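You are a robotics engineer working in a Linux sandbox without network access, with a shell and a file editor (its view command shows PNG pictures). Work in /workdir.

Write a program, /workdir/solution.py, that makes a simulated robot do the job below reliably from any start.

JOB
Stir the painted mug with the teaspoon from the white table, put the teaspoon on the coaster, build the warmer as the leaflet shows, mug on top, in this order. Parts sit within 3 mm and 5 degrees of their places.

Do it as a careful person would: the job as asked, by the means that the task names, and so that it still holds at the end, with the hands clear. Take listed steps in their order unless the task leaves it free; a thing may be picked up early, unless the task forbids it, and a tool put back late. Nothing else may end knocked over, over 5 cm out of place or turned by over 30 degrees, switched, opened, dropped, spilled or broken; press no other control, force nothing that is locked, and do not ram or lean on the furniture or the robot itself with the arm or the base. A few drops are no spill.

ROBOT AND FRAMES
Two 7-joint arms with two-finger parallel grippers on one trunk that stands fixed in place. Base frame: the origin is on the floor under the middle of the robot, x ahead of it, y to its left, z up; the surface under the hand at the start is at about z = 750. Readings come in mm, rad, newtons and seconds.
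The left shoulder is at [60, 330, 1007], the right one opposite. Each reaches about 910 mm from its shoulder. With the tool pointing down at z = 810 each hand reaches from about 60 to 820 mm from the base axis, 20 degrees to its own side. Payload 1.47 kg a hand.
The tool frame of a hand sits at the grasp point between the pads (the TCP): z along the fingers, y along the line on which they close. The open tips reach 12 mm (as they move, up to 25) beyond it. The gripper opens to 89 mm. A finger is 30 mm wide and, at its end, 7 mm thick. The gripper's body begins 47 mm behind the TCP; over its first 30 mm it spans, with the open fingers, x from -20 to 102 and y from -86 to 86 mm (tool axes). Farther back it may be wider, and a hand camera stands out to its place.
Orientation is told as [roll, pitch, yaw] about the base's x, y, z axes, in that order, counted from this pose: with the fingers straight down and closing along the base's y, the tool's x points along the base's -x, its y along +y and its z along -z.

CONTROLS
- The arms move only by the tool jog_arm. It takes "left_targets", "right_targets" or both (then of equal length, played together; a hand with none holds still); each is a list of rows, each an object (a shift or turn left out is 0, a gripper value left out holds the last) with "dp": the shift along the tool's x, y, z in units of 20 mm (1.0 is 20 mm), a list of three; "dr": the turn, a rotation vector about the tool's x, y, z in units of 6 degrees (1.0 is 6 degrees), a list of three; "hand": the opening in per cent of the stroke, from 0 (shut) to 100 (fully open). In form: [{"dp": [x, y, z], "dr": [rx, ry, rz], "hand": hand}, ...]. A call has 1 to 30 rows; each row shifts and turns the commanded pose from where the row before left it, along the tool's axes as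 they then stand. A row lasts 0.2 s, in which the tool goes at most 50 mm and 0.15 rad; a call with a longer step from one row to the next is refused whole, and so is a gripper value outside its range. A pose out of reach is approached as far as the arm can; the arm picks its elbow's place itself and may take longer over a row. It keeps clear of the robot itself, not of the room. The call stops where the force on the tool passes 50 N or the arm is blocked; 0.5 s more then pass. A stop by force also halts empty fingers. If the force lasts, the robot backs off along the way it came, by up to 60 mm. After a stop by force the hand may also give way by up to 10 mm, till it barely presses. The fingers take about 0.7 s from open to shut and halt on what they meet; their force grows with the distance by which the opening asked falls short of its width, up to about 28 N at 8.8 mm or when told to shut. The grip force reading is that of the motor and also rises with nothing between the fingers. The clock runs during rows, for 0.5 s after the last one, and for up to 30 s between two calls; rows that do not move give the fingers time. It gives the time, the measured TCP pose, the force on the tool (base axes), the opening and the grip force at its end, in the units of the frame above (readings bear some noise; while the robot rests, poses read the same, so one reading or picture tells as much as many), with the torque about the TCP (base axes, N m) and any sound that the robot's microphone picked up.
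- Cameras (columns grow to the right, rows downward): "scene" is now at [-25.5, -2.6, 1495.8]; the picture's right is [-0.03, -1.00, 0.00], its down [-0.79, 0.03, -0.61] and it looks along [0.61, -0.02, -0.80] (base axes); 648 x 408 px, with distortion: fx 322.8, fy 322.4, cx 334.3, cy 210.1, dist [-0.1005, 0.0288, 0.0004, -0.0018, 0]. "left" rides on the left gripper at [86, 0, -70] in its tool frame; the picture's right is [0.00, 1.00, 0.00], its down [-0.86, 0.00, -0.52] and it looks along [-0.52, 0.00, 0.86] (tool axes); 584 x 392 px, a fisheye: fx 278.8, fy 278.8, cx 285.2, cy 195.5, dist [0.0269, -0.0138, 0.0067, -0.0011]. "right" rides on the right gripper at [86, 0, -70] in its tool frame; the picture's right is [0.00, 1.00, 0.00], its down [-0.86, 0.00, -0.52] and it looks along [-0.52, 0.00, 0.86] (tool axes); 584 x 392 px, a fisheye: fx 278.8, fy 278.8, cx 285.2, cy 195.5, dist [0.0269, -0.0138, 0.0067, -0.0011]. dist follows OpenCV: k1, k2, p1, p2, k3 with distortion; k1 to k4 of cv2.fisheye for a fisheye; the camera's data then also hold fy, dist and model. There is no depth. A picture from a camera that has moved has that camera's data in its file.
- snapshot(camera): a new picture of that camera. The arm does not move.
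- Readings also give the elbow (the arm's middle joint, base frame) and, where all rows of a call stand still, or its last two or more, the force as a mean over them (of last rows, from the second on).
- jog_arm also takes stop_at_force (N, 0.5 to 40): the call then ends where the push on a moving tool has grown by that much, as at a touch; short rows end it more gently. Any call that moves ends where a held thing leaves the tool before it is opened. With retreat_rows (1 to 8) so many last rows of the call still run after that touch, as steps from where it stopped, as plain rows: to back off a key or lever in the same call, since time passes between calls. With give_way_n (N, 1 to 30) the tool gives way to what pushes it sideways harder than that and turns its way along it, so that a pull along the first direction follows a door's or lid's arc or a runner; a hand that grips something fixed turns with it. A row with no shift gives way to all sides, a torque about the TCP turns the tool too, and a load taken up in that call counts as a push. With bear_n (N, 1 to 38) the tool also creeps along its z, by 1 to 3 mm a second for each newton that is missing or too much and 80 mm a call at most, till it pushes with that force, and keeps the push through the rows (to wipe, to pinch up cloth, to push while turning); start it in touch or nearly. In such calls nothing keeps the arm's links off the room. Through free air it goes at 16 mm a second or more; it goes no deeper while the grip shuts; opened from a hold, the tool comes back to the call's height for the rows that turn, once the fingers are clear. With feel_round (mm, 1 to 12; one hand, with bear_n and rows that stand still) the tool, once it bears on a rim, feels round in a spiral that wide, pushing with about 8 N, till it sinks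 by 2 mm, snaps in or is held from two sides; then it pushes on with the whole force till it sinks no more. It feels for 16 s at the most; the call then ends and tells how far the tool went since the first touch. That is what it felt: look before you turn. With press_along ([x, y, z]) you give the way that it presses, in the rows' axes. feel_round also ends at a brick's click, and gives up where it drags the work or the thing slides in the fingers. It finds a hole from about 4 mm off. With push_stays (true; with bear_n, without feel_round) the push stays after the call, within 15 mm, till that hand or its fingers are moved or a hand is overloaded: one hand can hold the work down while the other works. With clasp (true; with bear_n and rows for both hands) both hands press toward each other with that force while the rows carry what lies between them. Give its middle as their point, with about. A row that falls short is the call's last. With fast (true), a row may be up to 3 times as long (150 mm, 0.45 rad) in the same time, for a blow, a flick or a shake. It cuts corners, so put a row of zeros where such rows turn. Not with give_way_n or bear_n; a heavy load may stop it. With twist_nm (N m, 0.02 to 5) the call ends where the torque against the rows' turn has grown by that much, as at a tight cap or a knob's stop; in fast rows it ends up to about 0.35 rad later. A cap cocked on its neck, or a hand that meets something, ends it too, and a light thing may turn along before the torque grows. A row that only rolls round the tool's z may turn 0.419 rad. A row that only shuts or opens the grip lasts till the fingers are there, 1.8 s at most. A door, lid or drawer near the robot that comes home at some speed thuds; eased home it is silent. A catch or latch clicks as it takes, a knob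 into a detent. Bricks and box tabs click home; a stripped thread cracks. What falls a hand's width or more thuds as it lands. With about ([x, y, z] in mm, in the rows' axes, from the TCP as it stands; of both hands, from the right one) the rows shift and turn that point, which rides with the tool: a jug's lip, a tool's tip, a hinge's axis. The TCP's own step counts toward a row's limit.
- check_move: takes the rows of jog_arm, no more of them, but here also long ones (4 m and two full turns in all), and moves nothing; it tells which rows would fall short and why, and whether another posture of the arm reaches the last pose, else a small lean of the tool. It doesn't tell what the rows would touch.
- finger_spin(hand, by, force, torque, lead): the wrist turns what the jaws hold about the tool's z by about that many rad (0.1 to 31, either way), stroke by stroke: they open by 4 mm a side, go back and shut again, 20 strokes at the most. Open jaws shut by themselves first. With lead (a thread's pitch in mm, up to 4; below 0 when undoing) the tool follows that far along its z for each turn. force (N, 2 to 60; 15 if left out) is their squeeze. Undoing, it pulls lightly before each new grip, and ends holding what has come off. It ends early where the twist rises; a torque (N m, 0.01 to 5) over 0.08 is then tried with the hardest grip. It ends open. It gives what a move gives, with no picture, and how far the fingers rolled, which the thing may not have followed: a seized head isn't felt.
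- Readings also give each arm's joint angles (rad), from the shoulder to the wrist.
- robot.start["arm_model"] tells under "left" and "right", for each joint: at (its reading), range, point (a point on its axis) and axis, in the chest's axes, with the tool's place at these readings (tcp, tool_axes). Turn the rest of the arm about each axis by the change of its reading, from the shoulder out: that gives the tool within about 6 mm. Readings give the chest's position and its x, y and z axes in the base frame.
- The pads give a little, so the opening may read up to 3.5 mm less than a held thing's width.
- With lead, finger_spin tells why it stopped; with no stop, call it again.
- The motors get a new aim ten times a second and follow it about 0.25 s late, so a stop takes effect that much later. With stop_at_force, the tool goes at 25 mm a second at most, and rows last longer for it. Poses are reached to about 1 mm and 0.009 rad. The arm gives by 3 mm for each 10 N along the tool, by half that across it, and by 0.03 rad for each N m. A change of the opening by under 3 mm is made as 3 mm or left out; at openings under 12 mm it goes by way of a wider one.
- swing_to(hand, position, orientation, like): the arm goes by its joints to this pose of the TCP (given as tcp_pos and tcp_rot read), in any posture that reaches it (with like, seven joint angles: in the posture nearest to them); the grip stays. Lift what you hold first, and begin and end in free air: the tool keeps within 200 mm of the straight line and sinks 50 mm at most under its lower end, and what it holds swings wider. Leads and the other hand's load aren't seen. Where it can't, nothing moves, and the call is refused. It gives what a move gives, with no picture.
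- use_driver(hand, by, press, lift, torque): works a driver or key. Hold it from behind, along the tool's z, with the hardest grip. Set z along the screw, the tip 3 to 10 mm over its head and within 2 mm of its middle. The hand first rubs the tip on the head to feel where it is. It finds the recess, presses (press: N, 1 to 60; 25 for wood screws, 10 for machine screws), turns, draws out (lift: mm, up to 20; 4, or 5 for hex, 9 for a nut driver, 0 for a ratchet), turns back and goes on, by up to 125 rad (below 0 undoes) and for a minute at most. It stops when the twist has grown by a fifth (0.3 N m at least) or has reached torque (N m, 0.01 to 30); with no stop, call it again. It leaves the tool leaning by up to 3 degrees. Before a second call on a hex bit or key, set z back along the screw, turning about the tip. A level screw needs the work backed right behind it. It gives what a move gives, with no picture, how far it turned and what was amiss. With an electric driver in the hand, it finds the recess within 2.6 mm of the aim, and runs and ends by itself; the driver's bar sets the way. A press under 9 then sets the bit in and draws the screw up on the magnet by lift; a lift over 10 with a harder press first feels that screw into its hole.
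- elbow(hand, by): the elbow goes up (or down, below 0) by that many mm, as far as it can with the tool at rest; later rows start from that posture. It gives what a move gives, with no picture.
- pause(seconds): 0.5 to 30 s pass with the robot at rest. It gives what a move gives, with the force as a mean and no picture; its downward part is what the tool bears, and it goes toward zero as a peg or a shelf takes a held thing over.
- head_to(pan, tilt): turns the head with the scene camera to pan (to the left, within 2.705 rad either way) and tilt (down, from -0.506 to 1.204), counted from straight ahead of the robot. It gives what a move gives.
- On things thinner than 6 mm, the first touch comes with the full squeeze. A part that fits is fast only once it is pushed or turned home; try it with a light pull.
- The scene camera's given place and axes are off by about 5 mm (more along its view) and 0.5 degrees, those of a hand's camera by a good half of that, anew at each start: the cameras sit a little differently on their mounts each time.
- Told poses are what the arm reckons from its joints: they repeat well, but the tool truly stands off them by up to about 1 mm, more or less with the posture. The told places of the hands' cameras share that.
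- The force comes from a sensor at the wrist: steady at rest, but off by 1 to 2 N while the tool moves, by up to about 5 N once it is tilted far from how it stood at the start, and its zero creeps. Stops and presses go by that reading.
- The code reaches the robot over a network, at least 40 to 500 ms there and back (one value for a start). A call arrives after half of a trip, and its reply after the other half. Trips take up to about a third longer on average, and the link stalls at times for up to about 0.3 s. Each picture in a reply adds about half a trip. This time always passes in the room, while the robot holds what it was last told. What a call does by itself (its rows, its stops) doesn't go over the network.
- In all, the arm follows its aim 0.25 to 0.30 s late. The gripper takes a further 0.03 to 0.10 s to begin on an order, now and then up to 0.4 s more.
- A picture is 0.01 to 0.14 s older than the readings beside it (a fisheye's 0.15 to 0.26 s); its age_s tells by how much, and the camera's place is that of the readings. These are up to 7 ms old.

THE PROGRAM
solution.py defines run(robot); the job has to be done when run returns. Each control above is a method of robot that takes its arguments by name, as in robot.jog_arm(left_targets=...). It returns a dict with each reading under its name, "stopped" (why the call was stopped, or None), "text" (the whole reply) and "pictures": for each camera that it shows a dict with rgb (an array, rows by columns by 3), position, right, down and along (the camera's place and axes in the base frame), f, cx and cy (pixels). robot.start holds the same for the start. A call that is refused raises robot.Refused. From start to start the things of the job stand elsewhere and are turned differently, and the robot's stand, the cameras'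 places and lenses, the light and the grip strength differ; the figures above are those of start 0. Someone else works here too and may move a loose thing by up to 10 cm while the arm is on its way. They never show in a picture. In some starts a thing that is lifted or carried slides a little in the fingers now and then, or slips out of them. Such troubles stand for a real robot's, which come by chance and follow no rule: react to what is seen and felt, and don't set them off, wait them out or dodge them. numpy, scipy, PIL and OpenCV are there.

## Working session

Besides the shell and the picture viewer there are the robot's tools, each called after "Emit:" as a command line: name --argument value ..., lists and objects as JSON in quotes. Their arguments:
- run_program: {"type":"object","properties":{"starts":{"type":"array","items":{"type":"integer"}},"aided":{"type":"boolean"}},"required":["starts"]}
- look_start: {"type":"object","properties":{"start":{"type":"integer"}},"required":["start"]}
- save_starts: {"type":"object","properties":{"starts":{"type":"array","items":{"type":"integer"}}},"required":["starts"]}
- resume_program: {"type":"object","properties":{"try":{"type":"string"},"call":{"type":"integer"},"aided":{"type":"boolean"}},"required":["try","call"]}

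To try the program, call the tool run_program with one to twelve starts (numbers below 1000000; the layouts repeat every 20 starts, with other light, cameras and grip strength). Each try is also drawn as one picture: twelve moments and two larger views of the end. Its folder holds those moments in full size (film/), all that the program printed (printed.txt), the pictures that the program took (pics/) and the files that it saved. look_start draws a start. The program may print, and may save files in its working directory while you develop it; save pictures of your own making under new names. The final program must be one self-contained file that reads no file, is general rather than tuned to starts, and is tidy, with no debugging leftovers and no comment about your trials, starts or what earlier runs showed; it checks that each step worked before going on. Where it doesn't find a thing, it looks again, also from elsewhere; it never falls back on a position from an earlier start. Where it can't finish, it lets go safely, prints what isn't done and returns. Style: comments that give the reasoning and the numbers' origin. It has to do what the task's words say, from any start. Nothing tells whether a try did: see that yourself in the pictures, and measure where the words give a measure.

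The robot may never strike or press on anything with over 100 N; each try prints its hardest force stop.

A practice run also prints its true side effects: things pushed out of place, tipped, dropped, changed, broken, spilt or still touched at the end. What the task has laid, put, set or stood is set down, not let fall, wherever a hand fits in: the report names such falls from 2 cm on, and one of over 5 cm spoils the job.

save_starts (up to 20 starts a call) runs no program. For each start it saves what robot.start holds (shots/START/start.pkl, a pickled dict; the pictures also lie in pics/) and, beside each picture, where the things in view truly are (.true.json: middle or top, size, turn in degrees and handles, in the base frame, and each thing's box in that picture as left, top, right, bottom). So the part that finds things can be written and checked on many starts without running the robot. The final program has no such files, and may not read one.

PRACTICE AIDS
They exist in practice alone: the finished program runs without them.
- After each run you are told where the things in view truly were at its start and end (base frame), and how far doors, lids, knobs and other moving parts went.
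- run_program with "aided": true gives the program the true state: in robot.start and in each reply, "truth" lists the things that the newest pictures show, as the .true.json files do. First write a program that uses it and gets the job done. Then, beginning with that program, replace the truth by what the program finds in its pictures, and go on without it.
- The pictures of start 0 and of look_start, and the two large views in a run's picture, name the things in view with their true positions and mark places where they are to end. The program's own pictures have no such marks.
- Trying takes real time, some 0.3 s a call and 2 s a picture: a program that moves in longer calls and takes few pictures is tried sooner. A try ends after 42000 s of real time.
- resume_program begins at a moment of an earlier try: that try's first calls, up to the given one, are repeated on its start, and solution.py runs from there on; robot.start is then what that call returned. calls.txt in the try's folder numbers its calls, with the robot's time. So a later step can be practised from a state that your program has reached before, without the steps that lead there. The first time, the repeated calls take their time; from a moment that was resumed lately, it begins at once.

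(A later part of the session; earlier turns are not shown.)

Emit:
run_program --starts '[110,111,113,115,116,117,118]' --aided true

```text
start 110: the program ran to its end; ended at 334 s after 194 calls; force stops 0; side effects: teaspoon was let fall 3 cm into its place; picture: runs/017_start110/film.png
truly, at the start (base frame, mm): teaspoon middle [401.0, -254.0, 757.0], turned -94.0 degrees; painted mug middle [572.0, -81.0, 801.0], turned -16.0 degrees; coaster middle [601.0, -460.0, 753.0], turned -3.0 degrees; warmer base middle [659.0, -266.0, 759.0], turned -99.0 degrees; warmer leg middle [542.0, 147.0, 793.0], turned -90.0 degrees; warmer leg middle [582.0, 147.0, 793.0], turned -90.0 degrees; warmer leg middle [542.0, 111.0, 793.0], turned -90.0 degrees; warmer leg middle [582.0, 111.0, 793.0], turned -90.0 degrees; tea light middle [564.0, 69.0, 769.0], turned -90.0 degrees; warmer grate middle [675.0, 105.0, 775.0], turned -90.0 degrees; warmer board middle [630.0, 105.0, 762.0], turned -90.0 degrees; lid middle [735.0, 225.0, 849.0], turned -75.0 degrees
truly, at the end (base frame, mm): teaspoon middle [332.0, -256.0, 757.0], turned -91.0 degrees; painted mug middle [572.0, -81.0, 801.0], turned -16.0 degrees; coaster middle [601.0, -460.0, 753.0], turned -3.0 degrees; warmer base middle [659.0, -266.0, 759.0], turned -99.0 degrees; warmer leg middle [653.0, -253.0, 769.0], turned -113.0 degrees; warmer leg middle [581.0, 147.0, 793.0], turned -90.0 degrees; warmer leg middle [661.0, -56.0, 756.0], turned 99.0 degrees; warmer leg middle [581.0, 111.0, 793.0], turned -90.0 degrees; tea light middle [565.0, 22.0, 761.0], turned -127.0 degrees; warmer grate middle [675.0, 105.0, 775.0], turned -90.0 degrees; warmer board middle [629.0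, 105.0, 762.0], turned -90.0 degrees; lid middle [735.0, 225.0, 849.0], turned -75.0 degrees; small dish middle [775.0, -10.0, 763.0], turned -90.0 degrees; carob jar middle [735.0, 225.0, 801.0], turned -75.0 degrees; lid middle [900.0, 240.0, 951.0], turned -78.0 degrees; syrup bottle flip lid middle [975.0, 70.0, 921.0], turned to -0.0 degrees (shut 0.0, open 150.0)
truly, parts that move: kitchen scale tare button slides from 0 (shut) to 2 (open) mm: -0 at the start, -0 to -0 on the way, -0 at the end; syrup bottle flip lid turns from 0 (shut) to 150 (open) degrees: -0 at the start, -0 to -0 on the way, -0 at the end
the teaspoon seems to have been moved; trying again
the right arm fell short; trying again
Stopped: the right arm fell short. Not done: leg 2, leg 3, leg 4, the grate, the mug on top.

start 111: the program ran to its end; ended at 378 s after 257 calls; force stops 0; side effects: teaspoon was let fall 3 cm into its place; picture: runs/017_start111/film.png
truly, at the start (base frame, mm): teaspoon middle [640.0, -106.0, 757.0], turned -179.0 degrees; painted mug middle [675.0, 134.0, 801.0], turned -72.0 degrees; coaster middle [594.0, -228.0, 753.0], turned 162.0 degrees; warmer base middle [645.0, -15.0, 759.0], turned -90.0 degrees; warmer leg middle [592.0, 347.0, 793.0], turned -90.0 degrees; warmer leg middle [632.0, 347.0, 793.0], turned -90.0 degrees; warmer leg middle [592.0, 311.0, 793.0], turned -90.0 degrees; warmer leg middle [632.0, 311.0, 793.0], turned -90.0 degrees; tea light middle [591.0, 239.0, 767.0], turned -13.0 degrees; warmer grate middle [725.0, 305.0, 775.0], turned -90.0 degrees; warmer board middle [680.0, 305.0, 762.0], turned -90.0 degrees
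truly, at the end (base frame, mm): teaspoon middle [651.0, -108.0, 757.0], turned 180.0 degrees; painted mug middle [675.0, 134.0, 801.0], turned -72.0 degrees; coaster middle [594.0, -228.0, 753.0], turned 162.0 degrees; warmer base middle [645.0, -15.0, 759.0], turned -90.0 degrees; warmer leg middle [589.0, 214.0, 760.0], turned 36.0 degrees; warmer leg middle [631.0, 346.0, 793.0], turned -100.0 degrees; warmer leg middle [592.0, 311.0, 793.0], turned -77.0 degrees; warmer leg middle [614.0, 76.0, 756.0], turned 43.0 degrees; tea light middle [523.0, 239.0, 761.0], turned -24.0 degrees; warmer grate middle [725.0, 309.0, 775.0], turned -89.0 degrees
truly, parts that move: kitchen scale tare button slides from 0 (shut) to 2 (open) mm: -0 at the start, -0 to -0 on the way, -0 at the end; syrup bottle flip lid turns from 0 (shut) to 150 (open) degrees: -0 at the start, -0 to -0 on the way, -0 at the end
the teaspoon slipped out of the fingers; trying again

start 113: the program ran to its end; ended at 216 s after 136 calls; force stops 0; side effects: teaspoon was dropped, not set down; teaspoon was let fall 6 cm into its place; picture: runs/017_start113/film.png
truly, at the start (base frame, mm): teaspoon middle [458.0, -211.0, 757.0], turned 170.0 degrees; painted mug middle [476.0, 27.0, 801.0], turned -116.0 degrees; coaster middle [597.0, -355.0, 753.0], turned 13.0 degrees; warmer base middle [698.0, -155.0, 759.0], turned -54.0 degrees; warmer leg middle [592.0, 147.0, 793.0], turned -90.0 degrees; warmer leg middle [632.0, 147.0, 793.0], turned -90.0 degrees; warmer leg middle [592.0, 111.0, 793.0], turned -90.0 degrees; warmer leg middle [632.0, 111.0, 793.0], turned -90.0 degrees; tea light middle [628.0, 51.0, 769.0], turned -15.0 degrees; warmer grate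 middle [725.0, 105.0, 775.0], turned -90.0 degrees
truly, at the end (base frame, mm): teaspoon middle [527.0, -376.0, 757.0], turned -108.0 degrees; painted mug middle [476.0, 27.0, 801.0], turned -116.0 degrees; coaster middle [597.0, -355.0, 753.0], turned 13.0 degrees; warmer base middle [698.0, -155.0, 759.0], turned -54.0 degrees; warmer leg middle [592.0, 147.0, 793.0], turned -90.0 degrees; warmer leg middle [632.0, 147.0, 793.0], turned -90.0 degrees; warmer leg middle [592.0, 111.0, 793.0], turned -90.0 degrees; warmer leg middle [632.0, 111.0, 793.0], turned -90.0 degrees; tea light middle [584.0, -33.0, 761.0], turned 9.0 degrees; warmer grate middle [725.0, 105.0, 775.0], turned -90.0 degrees; warmer board middle [680.0, 105.0, 762.0], turned -90.0 degrees; lid middle [785.0, 225.0, 849.0], turned -75.0 degrees; small dish middle [825.0, -10.0, 763.0], turned -90.0 degrees; carob jar middle [785.0, 225.0, 801.0], turned -75.0 degrees; lid middle [950.0, 240.0, 951.0], turned -78.0 degrees; kitchen scale tare button middle [622.0, 390.0, 769.0], slid to -0.0 (shut 0.0, open 2.0)
truly, parts that move: kitchen scale tare button slides from 0 (shut) to 2 (open) mm: -0 at the start, -0 to -0 on the way, -0 at the end
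the teaspoon slipped out of the fingers; trying again
the right arm fell short; trying again
Stopped: the right arm fell short. Not done: the tea light, leg 1, leg 2, leg 3, leg 4, the grate, the mug on top.

start 115: the program ran to its end; ended at 337 s after 224 calls; force stops 0; side effects: teaspoon was let fall 3 cm into its place; picture: runs/017_start115/film.png
truly, at the start (base frame, mm): teaspoon middle [637.0, -176.0, 757.0], turned 13.0 degrees; painted mug middle [545.0, 91.0, 801.0], turned 8.0 degrees; coaster middle [627.0, -309.0, 753.0], turned 161.0 degrees; warmer base middle [647.0, -43.0, 759.0], turned -75.0 degrees; warmer leg middle [542.0, 297.0, 793.0], turned -90.0 degrees; warmer leg middle [582.0, 297.0, 793.0], turned -90.0 degrees; warmer leg middle [542.0, 261.0, 793.0], turned -90.0 degrees; warmer leg middle [582.0, 261.0, 793.0], turned -90.0 degrees; tea light middle [533.0, 223.0, 769.0], turned -90.0 degrees; warmer grate middle [675.0, 255.0, 775.0], turned -90.0 degrees
truly, at the end (base frame, mm): teaspoon middle [602.0, -224.0, 757.0], turned -15.0 degrees; painted mug middle [545.0, 91.0, 801.0], turned 8.0 degrees; coaster middle [627.0, -309.0, 753.0], turned 161.0 degrees; warmer base middle [647.0, -43.0, 759.0], turned -75.0 degrees; warmer leg middle [324.0, 164.0, 756.0], turned 37.0 degrees; warmer leg middle [580.0, 296.0, 793.0], turned -86.0 degrees; warmer leg middle [541.0, 261.0, 793.0], turned -85.0 degrees; warmer leg middle [580.0, 261.0, 793.0], turned -90.0 degrees; tea light middle [642.0, 35.0, 761.0], turned -93.0 degrees; warmer grate middle [675.0, 252.0, 775.0], turned -92.0 degrees
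truly, parts that move: kitchen scale tare button slides from 0 (shut) to 2 (open) mm: -0 at the start, -0 to -0 on the way, -0 at the end; syrup bottle flip lid turns from 0 (shut) to 150 (open) degrees: -0 at the start, -0 to -0 on the way, -0 at the end

start 116: the program ran to its end; ended at 344 s after 233 calls; force stops 0; side effects: teaspoon was dropped, not set down; teaspoon was let fall 6 cm into its place; picture: runs/017_start116/film.png
truly, at the start (base frame, mm): teaspoon middle [489.0, 76.0, 757.0], turned -95.0 degrees; painted mug middle [547.0, 358.0, 801.0], turned 34.0 degrees; coaster middle [609.0, -325.0, 753.0], turned -62.0 degrees; warmer base middle [600.0, -98.0, 759.0], turned 93.0 degrees; warmer leg middle [542.0, 247.0, 793.0], turned -90.0 degrees; warmer leg middle [582.0, 247.0, 793.0], turned -90.0 degrees; warmer leg middle [542.0, 211.0, 793.0], turned -90.0 degrees; warmer leg middle [582.0, 211.0, 793.0], turned -90.0 degrees; tea light middle [564.0, 169.0, 769.0], turned -90.0 degrees; warmer grate middle [675.0, 205.0, 775.0], turned -90.0 degrees
truly, at the end (base frame, mm): teaspoon middle [530.0, -274.0, 757.0], turned -81.0 degrees; painted mug middle [547.0, 358.0, 801.0], turned 34.0 degrees; coaster middle [609.0, -325.0, 753.0], turned -62.0 degrees; warmer base middle [600.0, -98.0, 759.0], turned 93.0 degrees; warmer leg middle [542.0, 248.0, 793.0], turned -104.0 degrees; warmer leg middle [505.0, 110.0, 756.0], turned -9.0 degrees; warmer leg middle [594.0, 158.0, 764.0], turned -30.0 degrees; warmer leg middle [550.0, 74.0, 756.0], turned 162.0 degrees; tea light middle [565.0, 168.0, 769.0], turned -90.0 degrees; warmer grate middle [670.0, 185.0, 775.0], turned -96.0 degrees; kitchen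 scale tare button middle [572.0, 490.0, 769.0], slid to -0.0 (shut 0.0, open 2.0)
truly, parts that move: kitchen scale tare button slides from 0 (shut) to 2 (open) mm: -0 at the start, -0 to -0 on the way, -0 at the end; syrup bottle flip lid turns from 0 (shut) to 150 (open) degrees: -0 at the start, -0 to -0 on the way, -0 at the end

start 117: the program ran to its end; ended at 345 s after 218 calls; force stops 0; side effects: teaspoon was let fall 4 cm into its place; picture: runs/017_start117/film.png
truly, at the start (base frame, mm): teaspoon middle [456.0, -193.0, 757.0], turned -165.0 degrees; painted mug middle [692.0, 32.0, 801.0], turned -61.0 degrees; coaster middle [487.0, 51.0, 753.0], turned -69.0 degrees; warmer base middle [677.0, -161.0, 759.0], turned -120.0 degrees; warmer leg middle [592.0, 247.0, 793.0], turned -90.0 degrees; warmer leg middle [632.0, 247.0, 793.0], turned -90.0 degrees; warmer leg middle [592.0, 211.0, 793.0], turned -90.0 degrees; warmer leg middle [632.0, 211.0, 793.0], turned -90.0 degrees; tea light middle [629.0, 139.0, 767.0], turned -116.0 degrees; warmer grate middle [725.0, 205.0, 775.0], turned -90.0 degrees
truly, at the end (base frame, mm): teaspoon middle [443.0, -93.0, 757.0], turned 169.0 degrees; painted mug middle [692.0, 32.0, 801.0], turned -60.0 degrees; coaster middle [487.0, 51.0, 753.0], turned -69.0 degrees; warmer base middle [677.0, -162.0, 759.0], turned -120.0 degrees; warmer leg middle [638.0, 40.0, 756.0], turned 18.0 degrees; warmer leg middle [781.0, -8.0, 756.0], turned -158.0 degrees; warmer leg middle [637.0, -7.0, 756.0], turned -148.0 degrees; warmer leg middle [558.0, -51.0, 756.0], turned -148.0 degrees; tea light middle [606.0, -92.0, 761.0], turned -121.0 degrees; warmer grate middle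 [645.0, -34.0, 792.0], turned -121.0 degrees
truly, parts that move: kitchen scale tare button slides from 0 (shut) to 2 (open) mm: -0 at the start, -0 to -0 on the way, -0 at the end; syrup bottle flip lid turns from 0 (shut) to 150 (open) degrees: -0 at the start, -0 to -0 on the way, -0 at the end

start 118: the program ran to its end; ended at 342 s after 229 calls; force stops 0; side effects: teaspoon was dropped, not set down; teaspoon was let fall 6 cm into its place; picture: runs/017_start118/film.png
truly, at the start (base frame, mm): teaspoon middle [347.0, -8.0, 757.0], turned 88.0 degrees; painted mug middle [552.0, 152.0, 801.0], turned -92.0 degrees; coaster middle [482.0, -237.0, 753.0], turned -96.0 degrees; warmer base middle [516.0, 2.0, 759.0], turned -92.0 degrees; warmer leg middle [492.0, 347.0, 793.0], turned -90.0 degrees; warmer leg middle [532.0, 347.0, 793.0], turned -90.0 degrees; warmer leg middle [492.0, 311.0, 793.0], turned -90.0 degrees; warmer leg middle [532.0, 311.0, 793.0], turned -90.0 degrees; tea light middle [467.0, 264.0, 767.0], turned -44.0 degrees; warmer grate middle [625.0, 305.0, 775.0], turned -90.0 degrees
truly, at the end (base frame, mm): teaspoon middle [469.0, -130.0, 757.0], turned 37.0 degrees; painted mug middle [552.0, 152.0, 801.0], turned -92.0 degrees; coaster middle [482.0, -237.0, 753.0], turned -96.0 degrees; warmer base middle [516.0, 2.0, 759.0], turned -92.0 degrees; warmer leg middle [495.0, 188.0, 756.0], turned 138.0 degrees; warmer leg middle [510.0, 105.0, 756.0], turned 64.0 degrees; warmer leg middle [493.0, 310.0, 793.0], turned -87.0 degrees; warmer leg middle [533.0, 310.0, 793.0], turned -88.0 degrees; tea light middle [605.0, -82.0, 761.0], turned 16.0 degrees; warmer grate middle [560.0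, -35.0, 780.0], turned -24.0 degrees; kitchen scale tare button middle [522.0, 590.0, 769.0], slid to -0.0 (shut 0.0, open 2.0); kitchen scale middle [605.0, 650.0, 759.0], turned -87.0 degrees
truly, parts that move: kitchen scale tare button slides from 0 (shut) to 2 (open) mm: -0 at the start, -0 to -0 on the way, -0 at the end; syrup bottle flip lid turns from 0 (shut) to 150 (open) degrees: -0 at the start, -0 to -0 on the way, -0 at the end
```

```bash
cd /workdir && ls && wc -l src/* dev/* && cat src/1_geom* src/2_things*
```

```text
dev
old
pics
runs
shots
solution.py
src
start0
view
   123 src/1_geom.py
   303 src/2_things.py
   292 src/3_vision.py
   205 src/4_arm.py
   190 src/5_plan.py
   287 src/6_job.py
     2 dev/L
     3 dev/M
    30 dev/base0.py
    61 dev/base1.py
     6 dev/build.sh
    28 dev/cam.py
     3 dev/curve.py
    15 dev/data.py
    16 dev/dropset.py
    57 dev/dry.py
     6 dev/ed.py
    20 dev/exp.py
    75 dev/foot.py
     9 dev/inject.py
   159 dev/job_aided.py
     3 dev/log.sh
    17 dev/mont.py
    21 dev/plantest.py
     1 dev/short.py
    11 dev/summ.py
    13 dev/survey_test.py
    42 dev/vt.py
  1998 total
"""Stir the mug, lay the teaspoon on the coaster, build the mug warmer.

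The leaflet's steps: (1) the base, (2) the tea light into its pocket, (3) four
legs, pins up, into its sockets, (4) the grate, tabs up, onto the pins, (5) the
mug onto the middle of the grate, its handle running the way the tabs run.

Things are found by colour in top views and then measured by fitting their
edges in the hand cameras' pictures. For every thing that is carried, the arm,
the grip and the final turn are chosen together, by reach and by clearance.
Lengths are in mm, angles in degrees, forces in N; poses are 4 x 4 matrices.
"""
import collections
import contextlib
import copy
import functools
import itertools

import cv2
import numpy as np
from scipy import ndimage
from scipy.interpolate import CubicSpline
from scipy.spatial import ConvexHull
from scipy.spatial.transform import Rotation

TABLE = 750.0
X, Y, Z = np.eye(3)
inv = np.linalg.inv
norm = np.linalg.norm


class Trouble(Exception):
    """A step went wrong; it may be tried again after a fresh look."""


# ------------------------------------------------------------------ geometry

def frame(position=(0, 0, 0), axes=None):
    pose = np.eye(4)
    pose[:3, 3] = position
    if axes is not None:
        pose[:3, :3] = axes
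    return pose


def shift(x=0.0, y=0.0, z=0.0):
    return frame((x, y, z))


def turn(axis, degrees):
    return frame(axes=Rotation.from_rotvec(axis * degrees, degrees=True).as_matrix())


def carry(pose, points):
    """Points of a frame, told in the frame above it (for one pose or many)."""
    return np.asarray(points, float) @ np.swapaxes(pose[..., :3, :3], -1, -2) + (
        pose[:3, 3] if pose.ndim == 2 else pose[..., None, :3, 3])


def wrap(degrees):
    return (degrees + 180) % 360 - 180


def bearing(vector):
    return np.degrees(np.arctan2(vector[1], vector[0]))


def unit(vectors):
    return vectors / (norm(vectors, axis=-1, keepdims=True) + 1e-9)


def dot(a, b):
    return np.sum(a * b, axis=-1)


def angle(a, b):
    return np.degrees(np.arccos(np.clip(dot(unit(a), unit(b)), -1, 1)))


def gap(a, b):
    """Distance and angle between two poses."""
    return (norm(a[:3, 3] - b[:3, 3]),
            np.degrees(Rotation.from_matrix(a[:3, :3].T @ b[:3, :3]).magnitude()))


def unlikeness(poses, pose):
    """One measure for both, for many poses: a degree counts like 3 mm."""
    return norm((poses - pose) * (120, 120, 120, 1), axis=(1, 2))


def raised(pose, height):
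    return shift(z=height) @ pose


def at_least(pose, points, height):
    """The pose, raised if need be until none of its points is under a height."""
    return raised(pose, max(0, height - carry(pose, points)[:, 2].min()))


def aim(heading, tilt):
    """The tool pointing down, its camera on the side `heading`; `tilt` swings
    the fingers to that side, which brings the camera on top."""
    return turn(Z, heading) @ turn(Y, -tilt) @ np.diag([1.0, -1.0, -1.0, 1.0])


def heading_of(pose):
    return bearing(pose[:3, 1]) + 90


def line(start, end, step=40.0, spin=7.5, long_way=False):
    """Poses after `start` up to `end`, within a row's limits (50 mm, 8.6 deg).
    Heading and tilt change apart, so that a level load stays level."""
    swing = wrap(heading_of(end) - heading_of(start))
    if long_way:
        swing -= np.copysign(360, swing)
    rest = Rotation.from_matrix((inv(start) @ turn(Z, -swing) @ end)[:3, :3]).as_rotvec(degrees=True)
    way = end[:3, 3] - start[:3, 3]
    count = max(1, int(np.ceil(max(norm(way) / step, (abs(swing) + norm(rest)) / spin) - 1e-6)))
    part = np.arange(1, count + 1)[:, None] / count
    poses = np.tile(np.eye(4), (count, 1, 1))
    poses[:, :3, 3] = start[:3, 3] + part * way
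    poses[:, :3, :3] = (Rotation.from_rotvec(part * swing * Z, degrees=True).as_matrix() @ start[:3, :3]
                        @ Rotation.from_rotvec(part * rest, degrees=True).as_matrix())
    return list(poses)


# -------------------------------------------------------------------- shapes

def corner(a, b):
    """Signed distance from a right-angled corner, given those from its sides."""
    return np.hypot(np.maximum(a, 0), np.maximum(b, 0)) + np.minimum(np.maximum(a, b), 0)


def spokes(count):
    around = np.arange(count) * 2 * np.pi / count
    return np.outer(np.cos(around), X) + np.outer(np.sin(around), Y)


class Box:
    """A block, given by its ranges along x, y and z."""

    def __init__(self, xs, ys, zs):
        ranges = np.array([xs, ys, zs], float)
        self.middle, self.half = ranges.mean(1), np.ptp(ranges, axis=1) / 2

    def girth(self, step):
        """Points round it at half its height, and the normals there."""
        points, normals = [], []
        for out, along in ((X, Y), (-X, Y), (Y, X), (-Y, X)):
            for part in np.linspace(-1, 1, int(2 * self.half @ along / step) + 2):
                points.append(self.middle + (out + part * along) * self.half)
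                normals.append(out)
        return np.array(points), np.array(normals)

    def skin(self, step):
        levels = np.linspace(-1, 1, int(2 * self.half[2] / step) + 2) * self.half[2]
        ring = np.vstack([self.girth(step)[0], self.middle])
        return np.unique(np.vstack([ring + level * Z for level in levels]), axis=0)

    def beside(self, own):
        return corner(abs(own[..., 0]) - self.half[0], abs(own[..., 1]) - self.half[1])

    def distance(self, points):
        own = points - self.middle
        return corner(self.beside(own), abs(own[..., 2]) - self.half[2])

    def blocks(self, starts, ways, margin):
        """Which of the straight ways lead through it."""
        own, half = starts - self.middle, self.half + margin
        ends = (np.array([-half, half])[:, None] - own) / (ways + 1e-9)
        enter, leave = np.maximum(ends.min(0).max(1), 0), np.minimum(ends.max(0).min(1), 1)
        nearest = np.clip(-dot(own[:, :2], ways[:, :2]) / (dot(ways[:, :2], ways[:, :2]) + 1e-9), enter, leave)
        return (enter < leave) & (self.beside(own + nearest[:, None] * ways) < margin + 0.01)


class Disc(Box):
    """An upright cylinder."""

    def __init__(self, radius, zs, x=0.0, y=0.0):
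        super().__init__((x - radius, x + radius), (y - radius, y + radius), zs)

    def girth(self, step):
        normals = spokes(max(12, int(2 * np.pi * self.half[0] / step)))
        return self.middle + self.half[0] * normals, normals

    def beside(self, own):
        return np.hypot(own[..., 0], own[..., 1]) - self.half[0]


class Cup(Disc):
    """A cylinder that is hollow down to the drink's surface."""

    def __init__(self, radius, height, level):
        super().__init__(radius, (0, height))
        self.hollow = Disc(radius - 3, (level, 3 * height))

    def distance(self, points):
        return np.maximum(super().distance(points), -self.hollow.distance(points))

    def blocks(self, starts, ways, margin):
        at_rim = starts + ways * (2 * self.half[2] - starts[:, 2:]) / (ways[:, 2:] + 1e-9)
        return super().blocks(starts, ways, margin) & (self.hollow.distance(np.array([starts, at_rim])) > 0).any(0)


# An edge is a function of the eye's place. It gives points on the edge and, for
# each, the way out of the shape, at right angles to the line of sight.

def outwards(points, tangents, normals, eye):
    across = unit(np.cross(tangents, points - eye))
    return points, across * np.sign(dot(across, normals))[:, None]


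def rim(shape, step=2.0):
    """The edge round a shape's top face."""
    points, normals = shape.girth(step)
    return lambda eye: outwards(points + shape.half * Z, np.cross(Z, normals), normals, eye)


def outline(shape, step=3.0, ends=(Z, -Z)):
    """The edges between a face that the eye sees and one that it doesn't."""
    ring, normals = shape.girth(step)
    edges = [(point + end * shape.half, normal, end) for point, normal in zip(ring, normals) for end in ends]
    if not isinstance(shape, Disc):
        edges += [(shape.middle + (a + b) * shape.half + level * Z, a, b) for a in (X, -X) for b in (Y, -Y)
                  for level in np.arange(step / 2 - shape.half[2], shape.half[2], step)]
    points, one, other = map(np.array, zip(*edges))

    def seen_from(eye):
        on = dot(one, eye - points) * dot(other, eye - points) < 0
        return outwards(points[on], np.cross(one, other)[on], (one + other)[on], eye)
    return seen_from


def tube(stations, step=2.0):
    """Both sides of a round rod through stations (x, y, z, radius)."""
    stations = np.array(stations, float)
    run = np.append(0, np.cumsum(norm(np.diff(stations[:, :3], axis=0), axis=1)))
    rod = np.array([np.interp(np.arange(step / 2, run[-1], step), run, column) for column in stations.T]).T

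    def seen_from(eye):
        across = np.cross(unit(np.gradient(rod[:, :3], axis=0)), unit(rod[:, :3] - eye))
        keep = np.diff(np.cumsum(norm(across, axis=1)).round(), prepend=0) > 0     # fewer where seen end on
        out = np.vstack([unit(across[keep]), -unit(across[keep])])
        both = np.tile(rod[keep], (2, 1))
        return both[:, :3] + both[:, 3:] * out, out
    return seen_from


def loop(half, step=2.0):
    """A smooth closed edge, given by points of its half with y >= 0, from +x to -x."""
    half = np.array(half, float)
    corners = np.vstack([half, half[-2::-1] * (1, -1, 1)])
    run = np.append(0, np.cumsum(norm(np.diff(corners, axis=0), axis=1)))
    curve, at = CubicSpline(run, corners, bc_type='periodic'), np.arange(0, run[-1], step)
    return lambda eye: outwards(curve(at), curve(at, 1), np.cross(curve(at, 1), Z), eye)


# -------------------------------------------------------------------- things
# Sizes were measured in rectified close-ups. A thing's frame has its origin in
# the middle of its underside, z up; x points to the spoon's bowl, to the mug's
# handle, along the grate's tabs, and on the board from the rack to the grate.

SOCKETS = [(43, 43), (43, -43), (-43, -43), (-43, 43)]      # also the grate's holes
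VENTS = [(0, 0), (20, 0), (-20, 0), (0, 20), (0, -20)]
RACK_HOLES = [(-88, 6), (-88, 42), (-48, 6), (-48, 42)]
BASE_TOP, BASE_FLOOR = 18.0, 4.0    # the pocket and the sockets are equally deep
BOARD_TOP, RACK_TOP, RAIL_TOP = 8.0, 24.0, 16.0
LEG_SHOULDER, LEG_TOP = 62.0, 70.0
PLATE = 3.0                         # the grate's thickness
COASTER_TOP = 6.0
MUG_RIM, DRINK_LEVEL = 103.0, 75.0
BOWL = np.array([47.0, 0.0, 6.0])   # middle of the spoon's bowl, 23 mm behind its tip

SOLIDS = {
    'teaspoon': [Box((-70, 30), (-3.5, 3.5), (0, 12)), Disc(14, (0, 12), 44), Disc(11, (0, 12), 59)],
    'mug': [Cup(40.5, MUG_RIM, DRINK_LEVEL), Box((38, 78), (-7, 7), (25, 97))],
    'coaster': [Disc(50, (0, COASTER_TOP))],
    'base': [Box((-56, 56), (-56, 56), (0, BASE_TOP))],
    'board': [Box((-105, 105), (-60, 60), (0, BOARD_TOP)), Box((-101, -35), (-8, 56), (BOARD_TOP, RACK_TOP))]
             + [Box((-5, 95), (y - 4, y + 4), (BOARD_TOP, RAIL_TOP)) for y in (25, -25)],
    'tea light': [Disc(19, (0, 21))],
    'leg': [Disc(6, (0, LEG_SHOULDER)), Disc(2.5, (LEG_SHOULDER, LEG_TOP))],
    'grate': [Box((-55, 55), (-55, 55), (0, PLATE))] + [Box((-30, 30), (52 * y, 55 * y), (0, 18)) for y in (1, -1)],
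}

# How the inside of an edge differs from its outside: weights for red, green and
# blue. Polished metal and through holes may differ in any way.
DARK, LIGHT, EITHER = (-0.3, -0.4, -0.3), (0.3, 0.4, 0.3), None
WARM, BLUE, BROWN, CREAM = (1, 0, -1), (-1, 0, 1), (0.3, -0.3, -1), (2.5, 1, -1.5)

EDGES = {   # where they differ from the solids, it is by bevels
    'teaspoon': [(tube([(-68, 0, 1, 3.7), (-48, 0, 1.8, 3.9), (-20, 0, 7.5, 2.4), (10, 0, 12.5, 1.3), (24, 0, 11, 1.7)]),
                  EITHER),
                 (loop([(69.5, 0, 11), (63, 8.7, 11), (45, 13.8, 9.5), (31, 8.5, 10), (27, 0, 10)], 1), EITHER)],
    'mug': [(tube([(*(39.5 * spoke[:2]), 102, 1.4) for spoke in spokes(90)], 4), BLUE),
            (tube([(44, 0, 88, 6), (53, 0, 91.5, 5.8), (64, 0, 87, 5.5), (71, 0, 77, 5.3), (72.5, 0, 65, 5)], 1.5),
             EITHER),
            (tube([(70, 0, 86, 5), (74, 0, 78, 4.8), (75, 0, 70, 4)], 1), BLUE)],
    'coaster': [(outline(Disc(49.6, (1, 5))), WARM)],
    'base': [(outline(Box((-55.8, 55.8), (-55.8, 55.8), (1.2, BASE_TOP))), BROWN), (rim(Disc(20, (0, BASE_TOP)), 3), DARK)]
            + [(rim(Disc(6.15, (0, BASE_TOP), *socket), 1.2), DARK) for socket in SOCKETS],
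    'board': [(outline(Box((-104.5, 104.5), (-58.5, 59.5), (0, 7)), 5), DARK), (outline(SOLIDS['board'][1], 2), WARM)],
    'tea light': [(rim(Disc(18.8, (0, 21)), 1.2), CREAM)],
    # A leg's foot counts only against something darker, or a socket's far rim would pass for it.
    'leg': [(tube([(0, 0, 1, 6), (0, 0, 61, 6)], 3), EITHER), (tube([(0, 0, 62, 2.5), (0, 0, 69, 2.5)], 1), EITHER),
            (outline(Disc(6, (0.7, 61.5)), 0.7, [Z]), EITHER), (outline(Disc(6, (0.7, 61.5)), 0.7, [-Z]), LIGHT),
            (outline(Disc(2.5, (62, 69.3)), 0.7), EITHER)],
    'grate': [(outline(solid), DARK) for solid in SOLIDS['grate']]
             + [(rim(Disc(3.9, (0, PLATE / 2), *hole)), EITHER) for hole in SOCKETS]
             + [(rim(Disc(4.5, (0, PLATE / 2), *hole)), EITHER) for hole in VENTS],
}


class Thing:
    """A thing and where it is believed to be. It rides along with its parent:
    the board or base it sits in, or the hand that holds it. Until it has been
    seen it is kept under the floor, out of everything's way."""

    def __init__(self, kind, pose=shift(z=-1000), parent=None, solids=None):
        self.kind, self.local, self.parent = kind, pose, parent
        self.solids, self.edges = solids or SOLIDS[kind], EDGES.get(kind)
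        self.lost = False       # then its pose only tells where to begin the search

    @property
    def pose(self):
        return self.local if self.parent is None else self.parent.pose @ self.local

    @pose.setter
    def pose(self, pose):
        self.local = pose if self.parent is None else inv(self.parent.pose) @ pose

    @property
    def place(self):
        return self.pose[:3, 3]

    @property
    def state(self):
        """Its kind, and whether it is far from the way that it usually stands or lies."""
        tipped = self.kind in ('leg', 'teaspoon') and abs(self.pose[2, 2]) < 0.7
        return f'tipped {self.kind}' if tipped else self.kind

    def skin(self):
        """Points on its surface, in its own frame."""
        return np.vstack([solid.skin(20) for solid in self.solids])

    def ride_on(self, parent):
        pose = self.pose
        self.parent = parent
        self.pose = pose

    def distance(self, points):
        """How far points of the base frame are from it (below 0: inside)."""
        own = carry(inv(self.pose), points)
        return np.min([solid.distance(own) for solid in self.solids], axis=0)

    def hides(self, points, eye, margin):
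        own = carry(inv(self.pose), np.vstack([eye, points]))
        return np.any([solid.blocks(own[1:], own[0] - own[1:], margin) for solid in self.solids], axis=0)


def ground(points, things):
    """The height of what lies under each point: the table, or something flat on it."""
    height = np.full(points.shape[:-1], TABLE)
    for thing in things:
        if thing.kind not in ('mug', 'leg', 'teaspoon'):
            own = carry(inv(thing.pose), points)
            for solid in thing.solids:
                top = thing.place[2] + solid.middle[2] + solid.half[2]
                height = np.maximum(height, top * (solid.beside(own - solid.middle) < -1))
    return height


def at_rest(thing, pose, things):
    """How a thing comes to lie from a pose: as low as it can, if need be across an edge."""
    middle = frame(carry(pose, thing.skin.mean(0)))
    tilts = np.array([(x, y, 0) for x in range(-24, 25, 6) for y in range(-24, 25, 6) if np.hypot(x, y) < 26])
    poses = middle @ np.array([turn(tilt, 1) for tilt in tilts]) @ inv(middle) @ pose
    skins = carry(poses, np.vstack([solid.skin(6) for solid in thing.solids]))
    lifts = (ground(skins, [other for other in things if other is not thing]) - skins[..., 2]).max(1)
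    best = np.argmin(lifts + norm(tilts, axis=1) / 30)
    return raised(poses[best], lifts[best])


# ---------------------------------------------------------------------- hand

STROKE = 89.0


def tip_reach(opening):
    """How far the tips stand beyond the TCP (felt against the table)."""
    return np.interp(opening, [0, 25, 40, 60, 81, 89], [25, 25.2, 24.4, 21.7, 15.5, 12.7])


def fingers(opening):
    half, tip = opening / 2, tip_reach(opening)
    return [Box((-15, 15), (side * half, side * (half + thick)), (tip - 50, tip - short))
            for thick, short in ((7, 0), (14, 15)) for side in (1, -1)]


def finger_edges(opening):
    """The edges of the open fingers that their own camera sees against the table."""
    runs = [((15, 7.6, -14), (15, 7.6, -3.5), Y), ((15, 2.5, -2), (15, 6, -2), Z),            # the finger's end
            ((11, 0, -2.1), (-11, 0, -2.1), -Y), ((-14.1, 0, -6), (-14.1, 0, -32), -Y)]         # its pad
    one = np.array([(point + (0, opening / 2, tip_reach(opening)), np.subtract(b, a), out)
                    for a, b, out in runs for point in np.linspace(a, b, 12)])
    return lambda eye: outwards(*np.vstack([one, one * (1, -1, 1)]).swapaxes(0, 1), eye)


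def knuckles(opening):
    """The links from the fingers to the gripper's body, and that body's front."""
    half, root = opening / 2, tip_reach(opening) - 36
    return [Box((-15, 15), (side * inner, side * outer), (-62, reach)) for side in (1, -1)
            for inner, outer, reach in ((half + 5, half + 24, root), (half + 15, 53 + 0.36 * opening, root - 14))
            ] + [Box((-34, 34), (-50, 50), (-150, -75)), Box((-21, 21), (-50, 50), (-75, -47))]


@functools.lru_cache
def finger_points(opening):
    return np.vstack([part.skin(13) for part in fingers(opening)])


@functools.lru_cache
def body_points(opening):
    """The hand behind its fingers, as measured in the other hand's pictures."""
    back, camera = Box((-56, -36), (-25, 25), (-118, -72)), Box((78, 108), (-13, 13), (-92, -62))
    return np.vstack([part.skin(35) for part in knuckles(opening) + [back, camera, Disc(48, (-280, -180))]])
```

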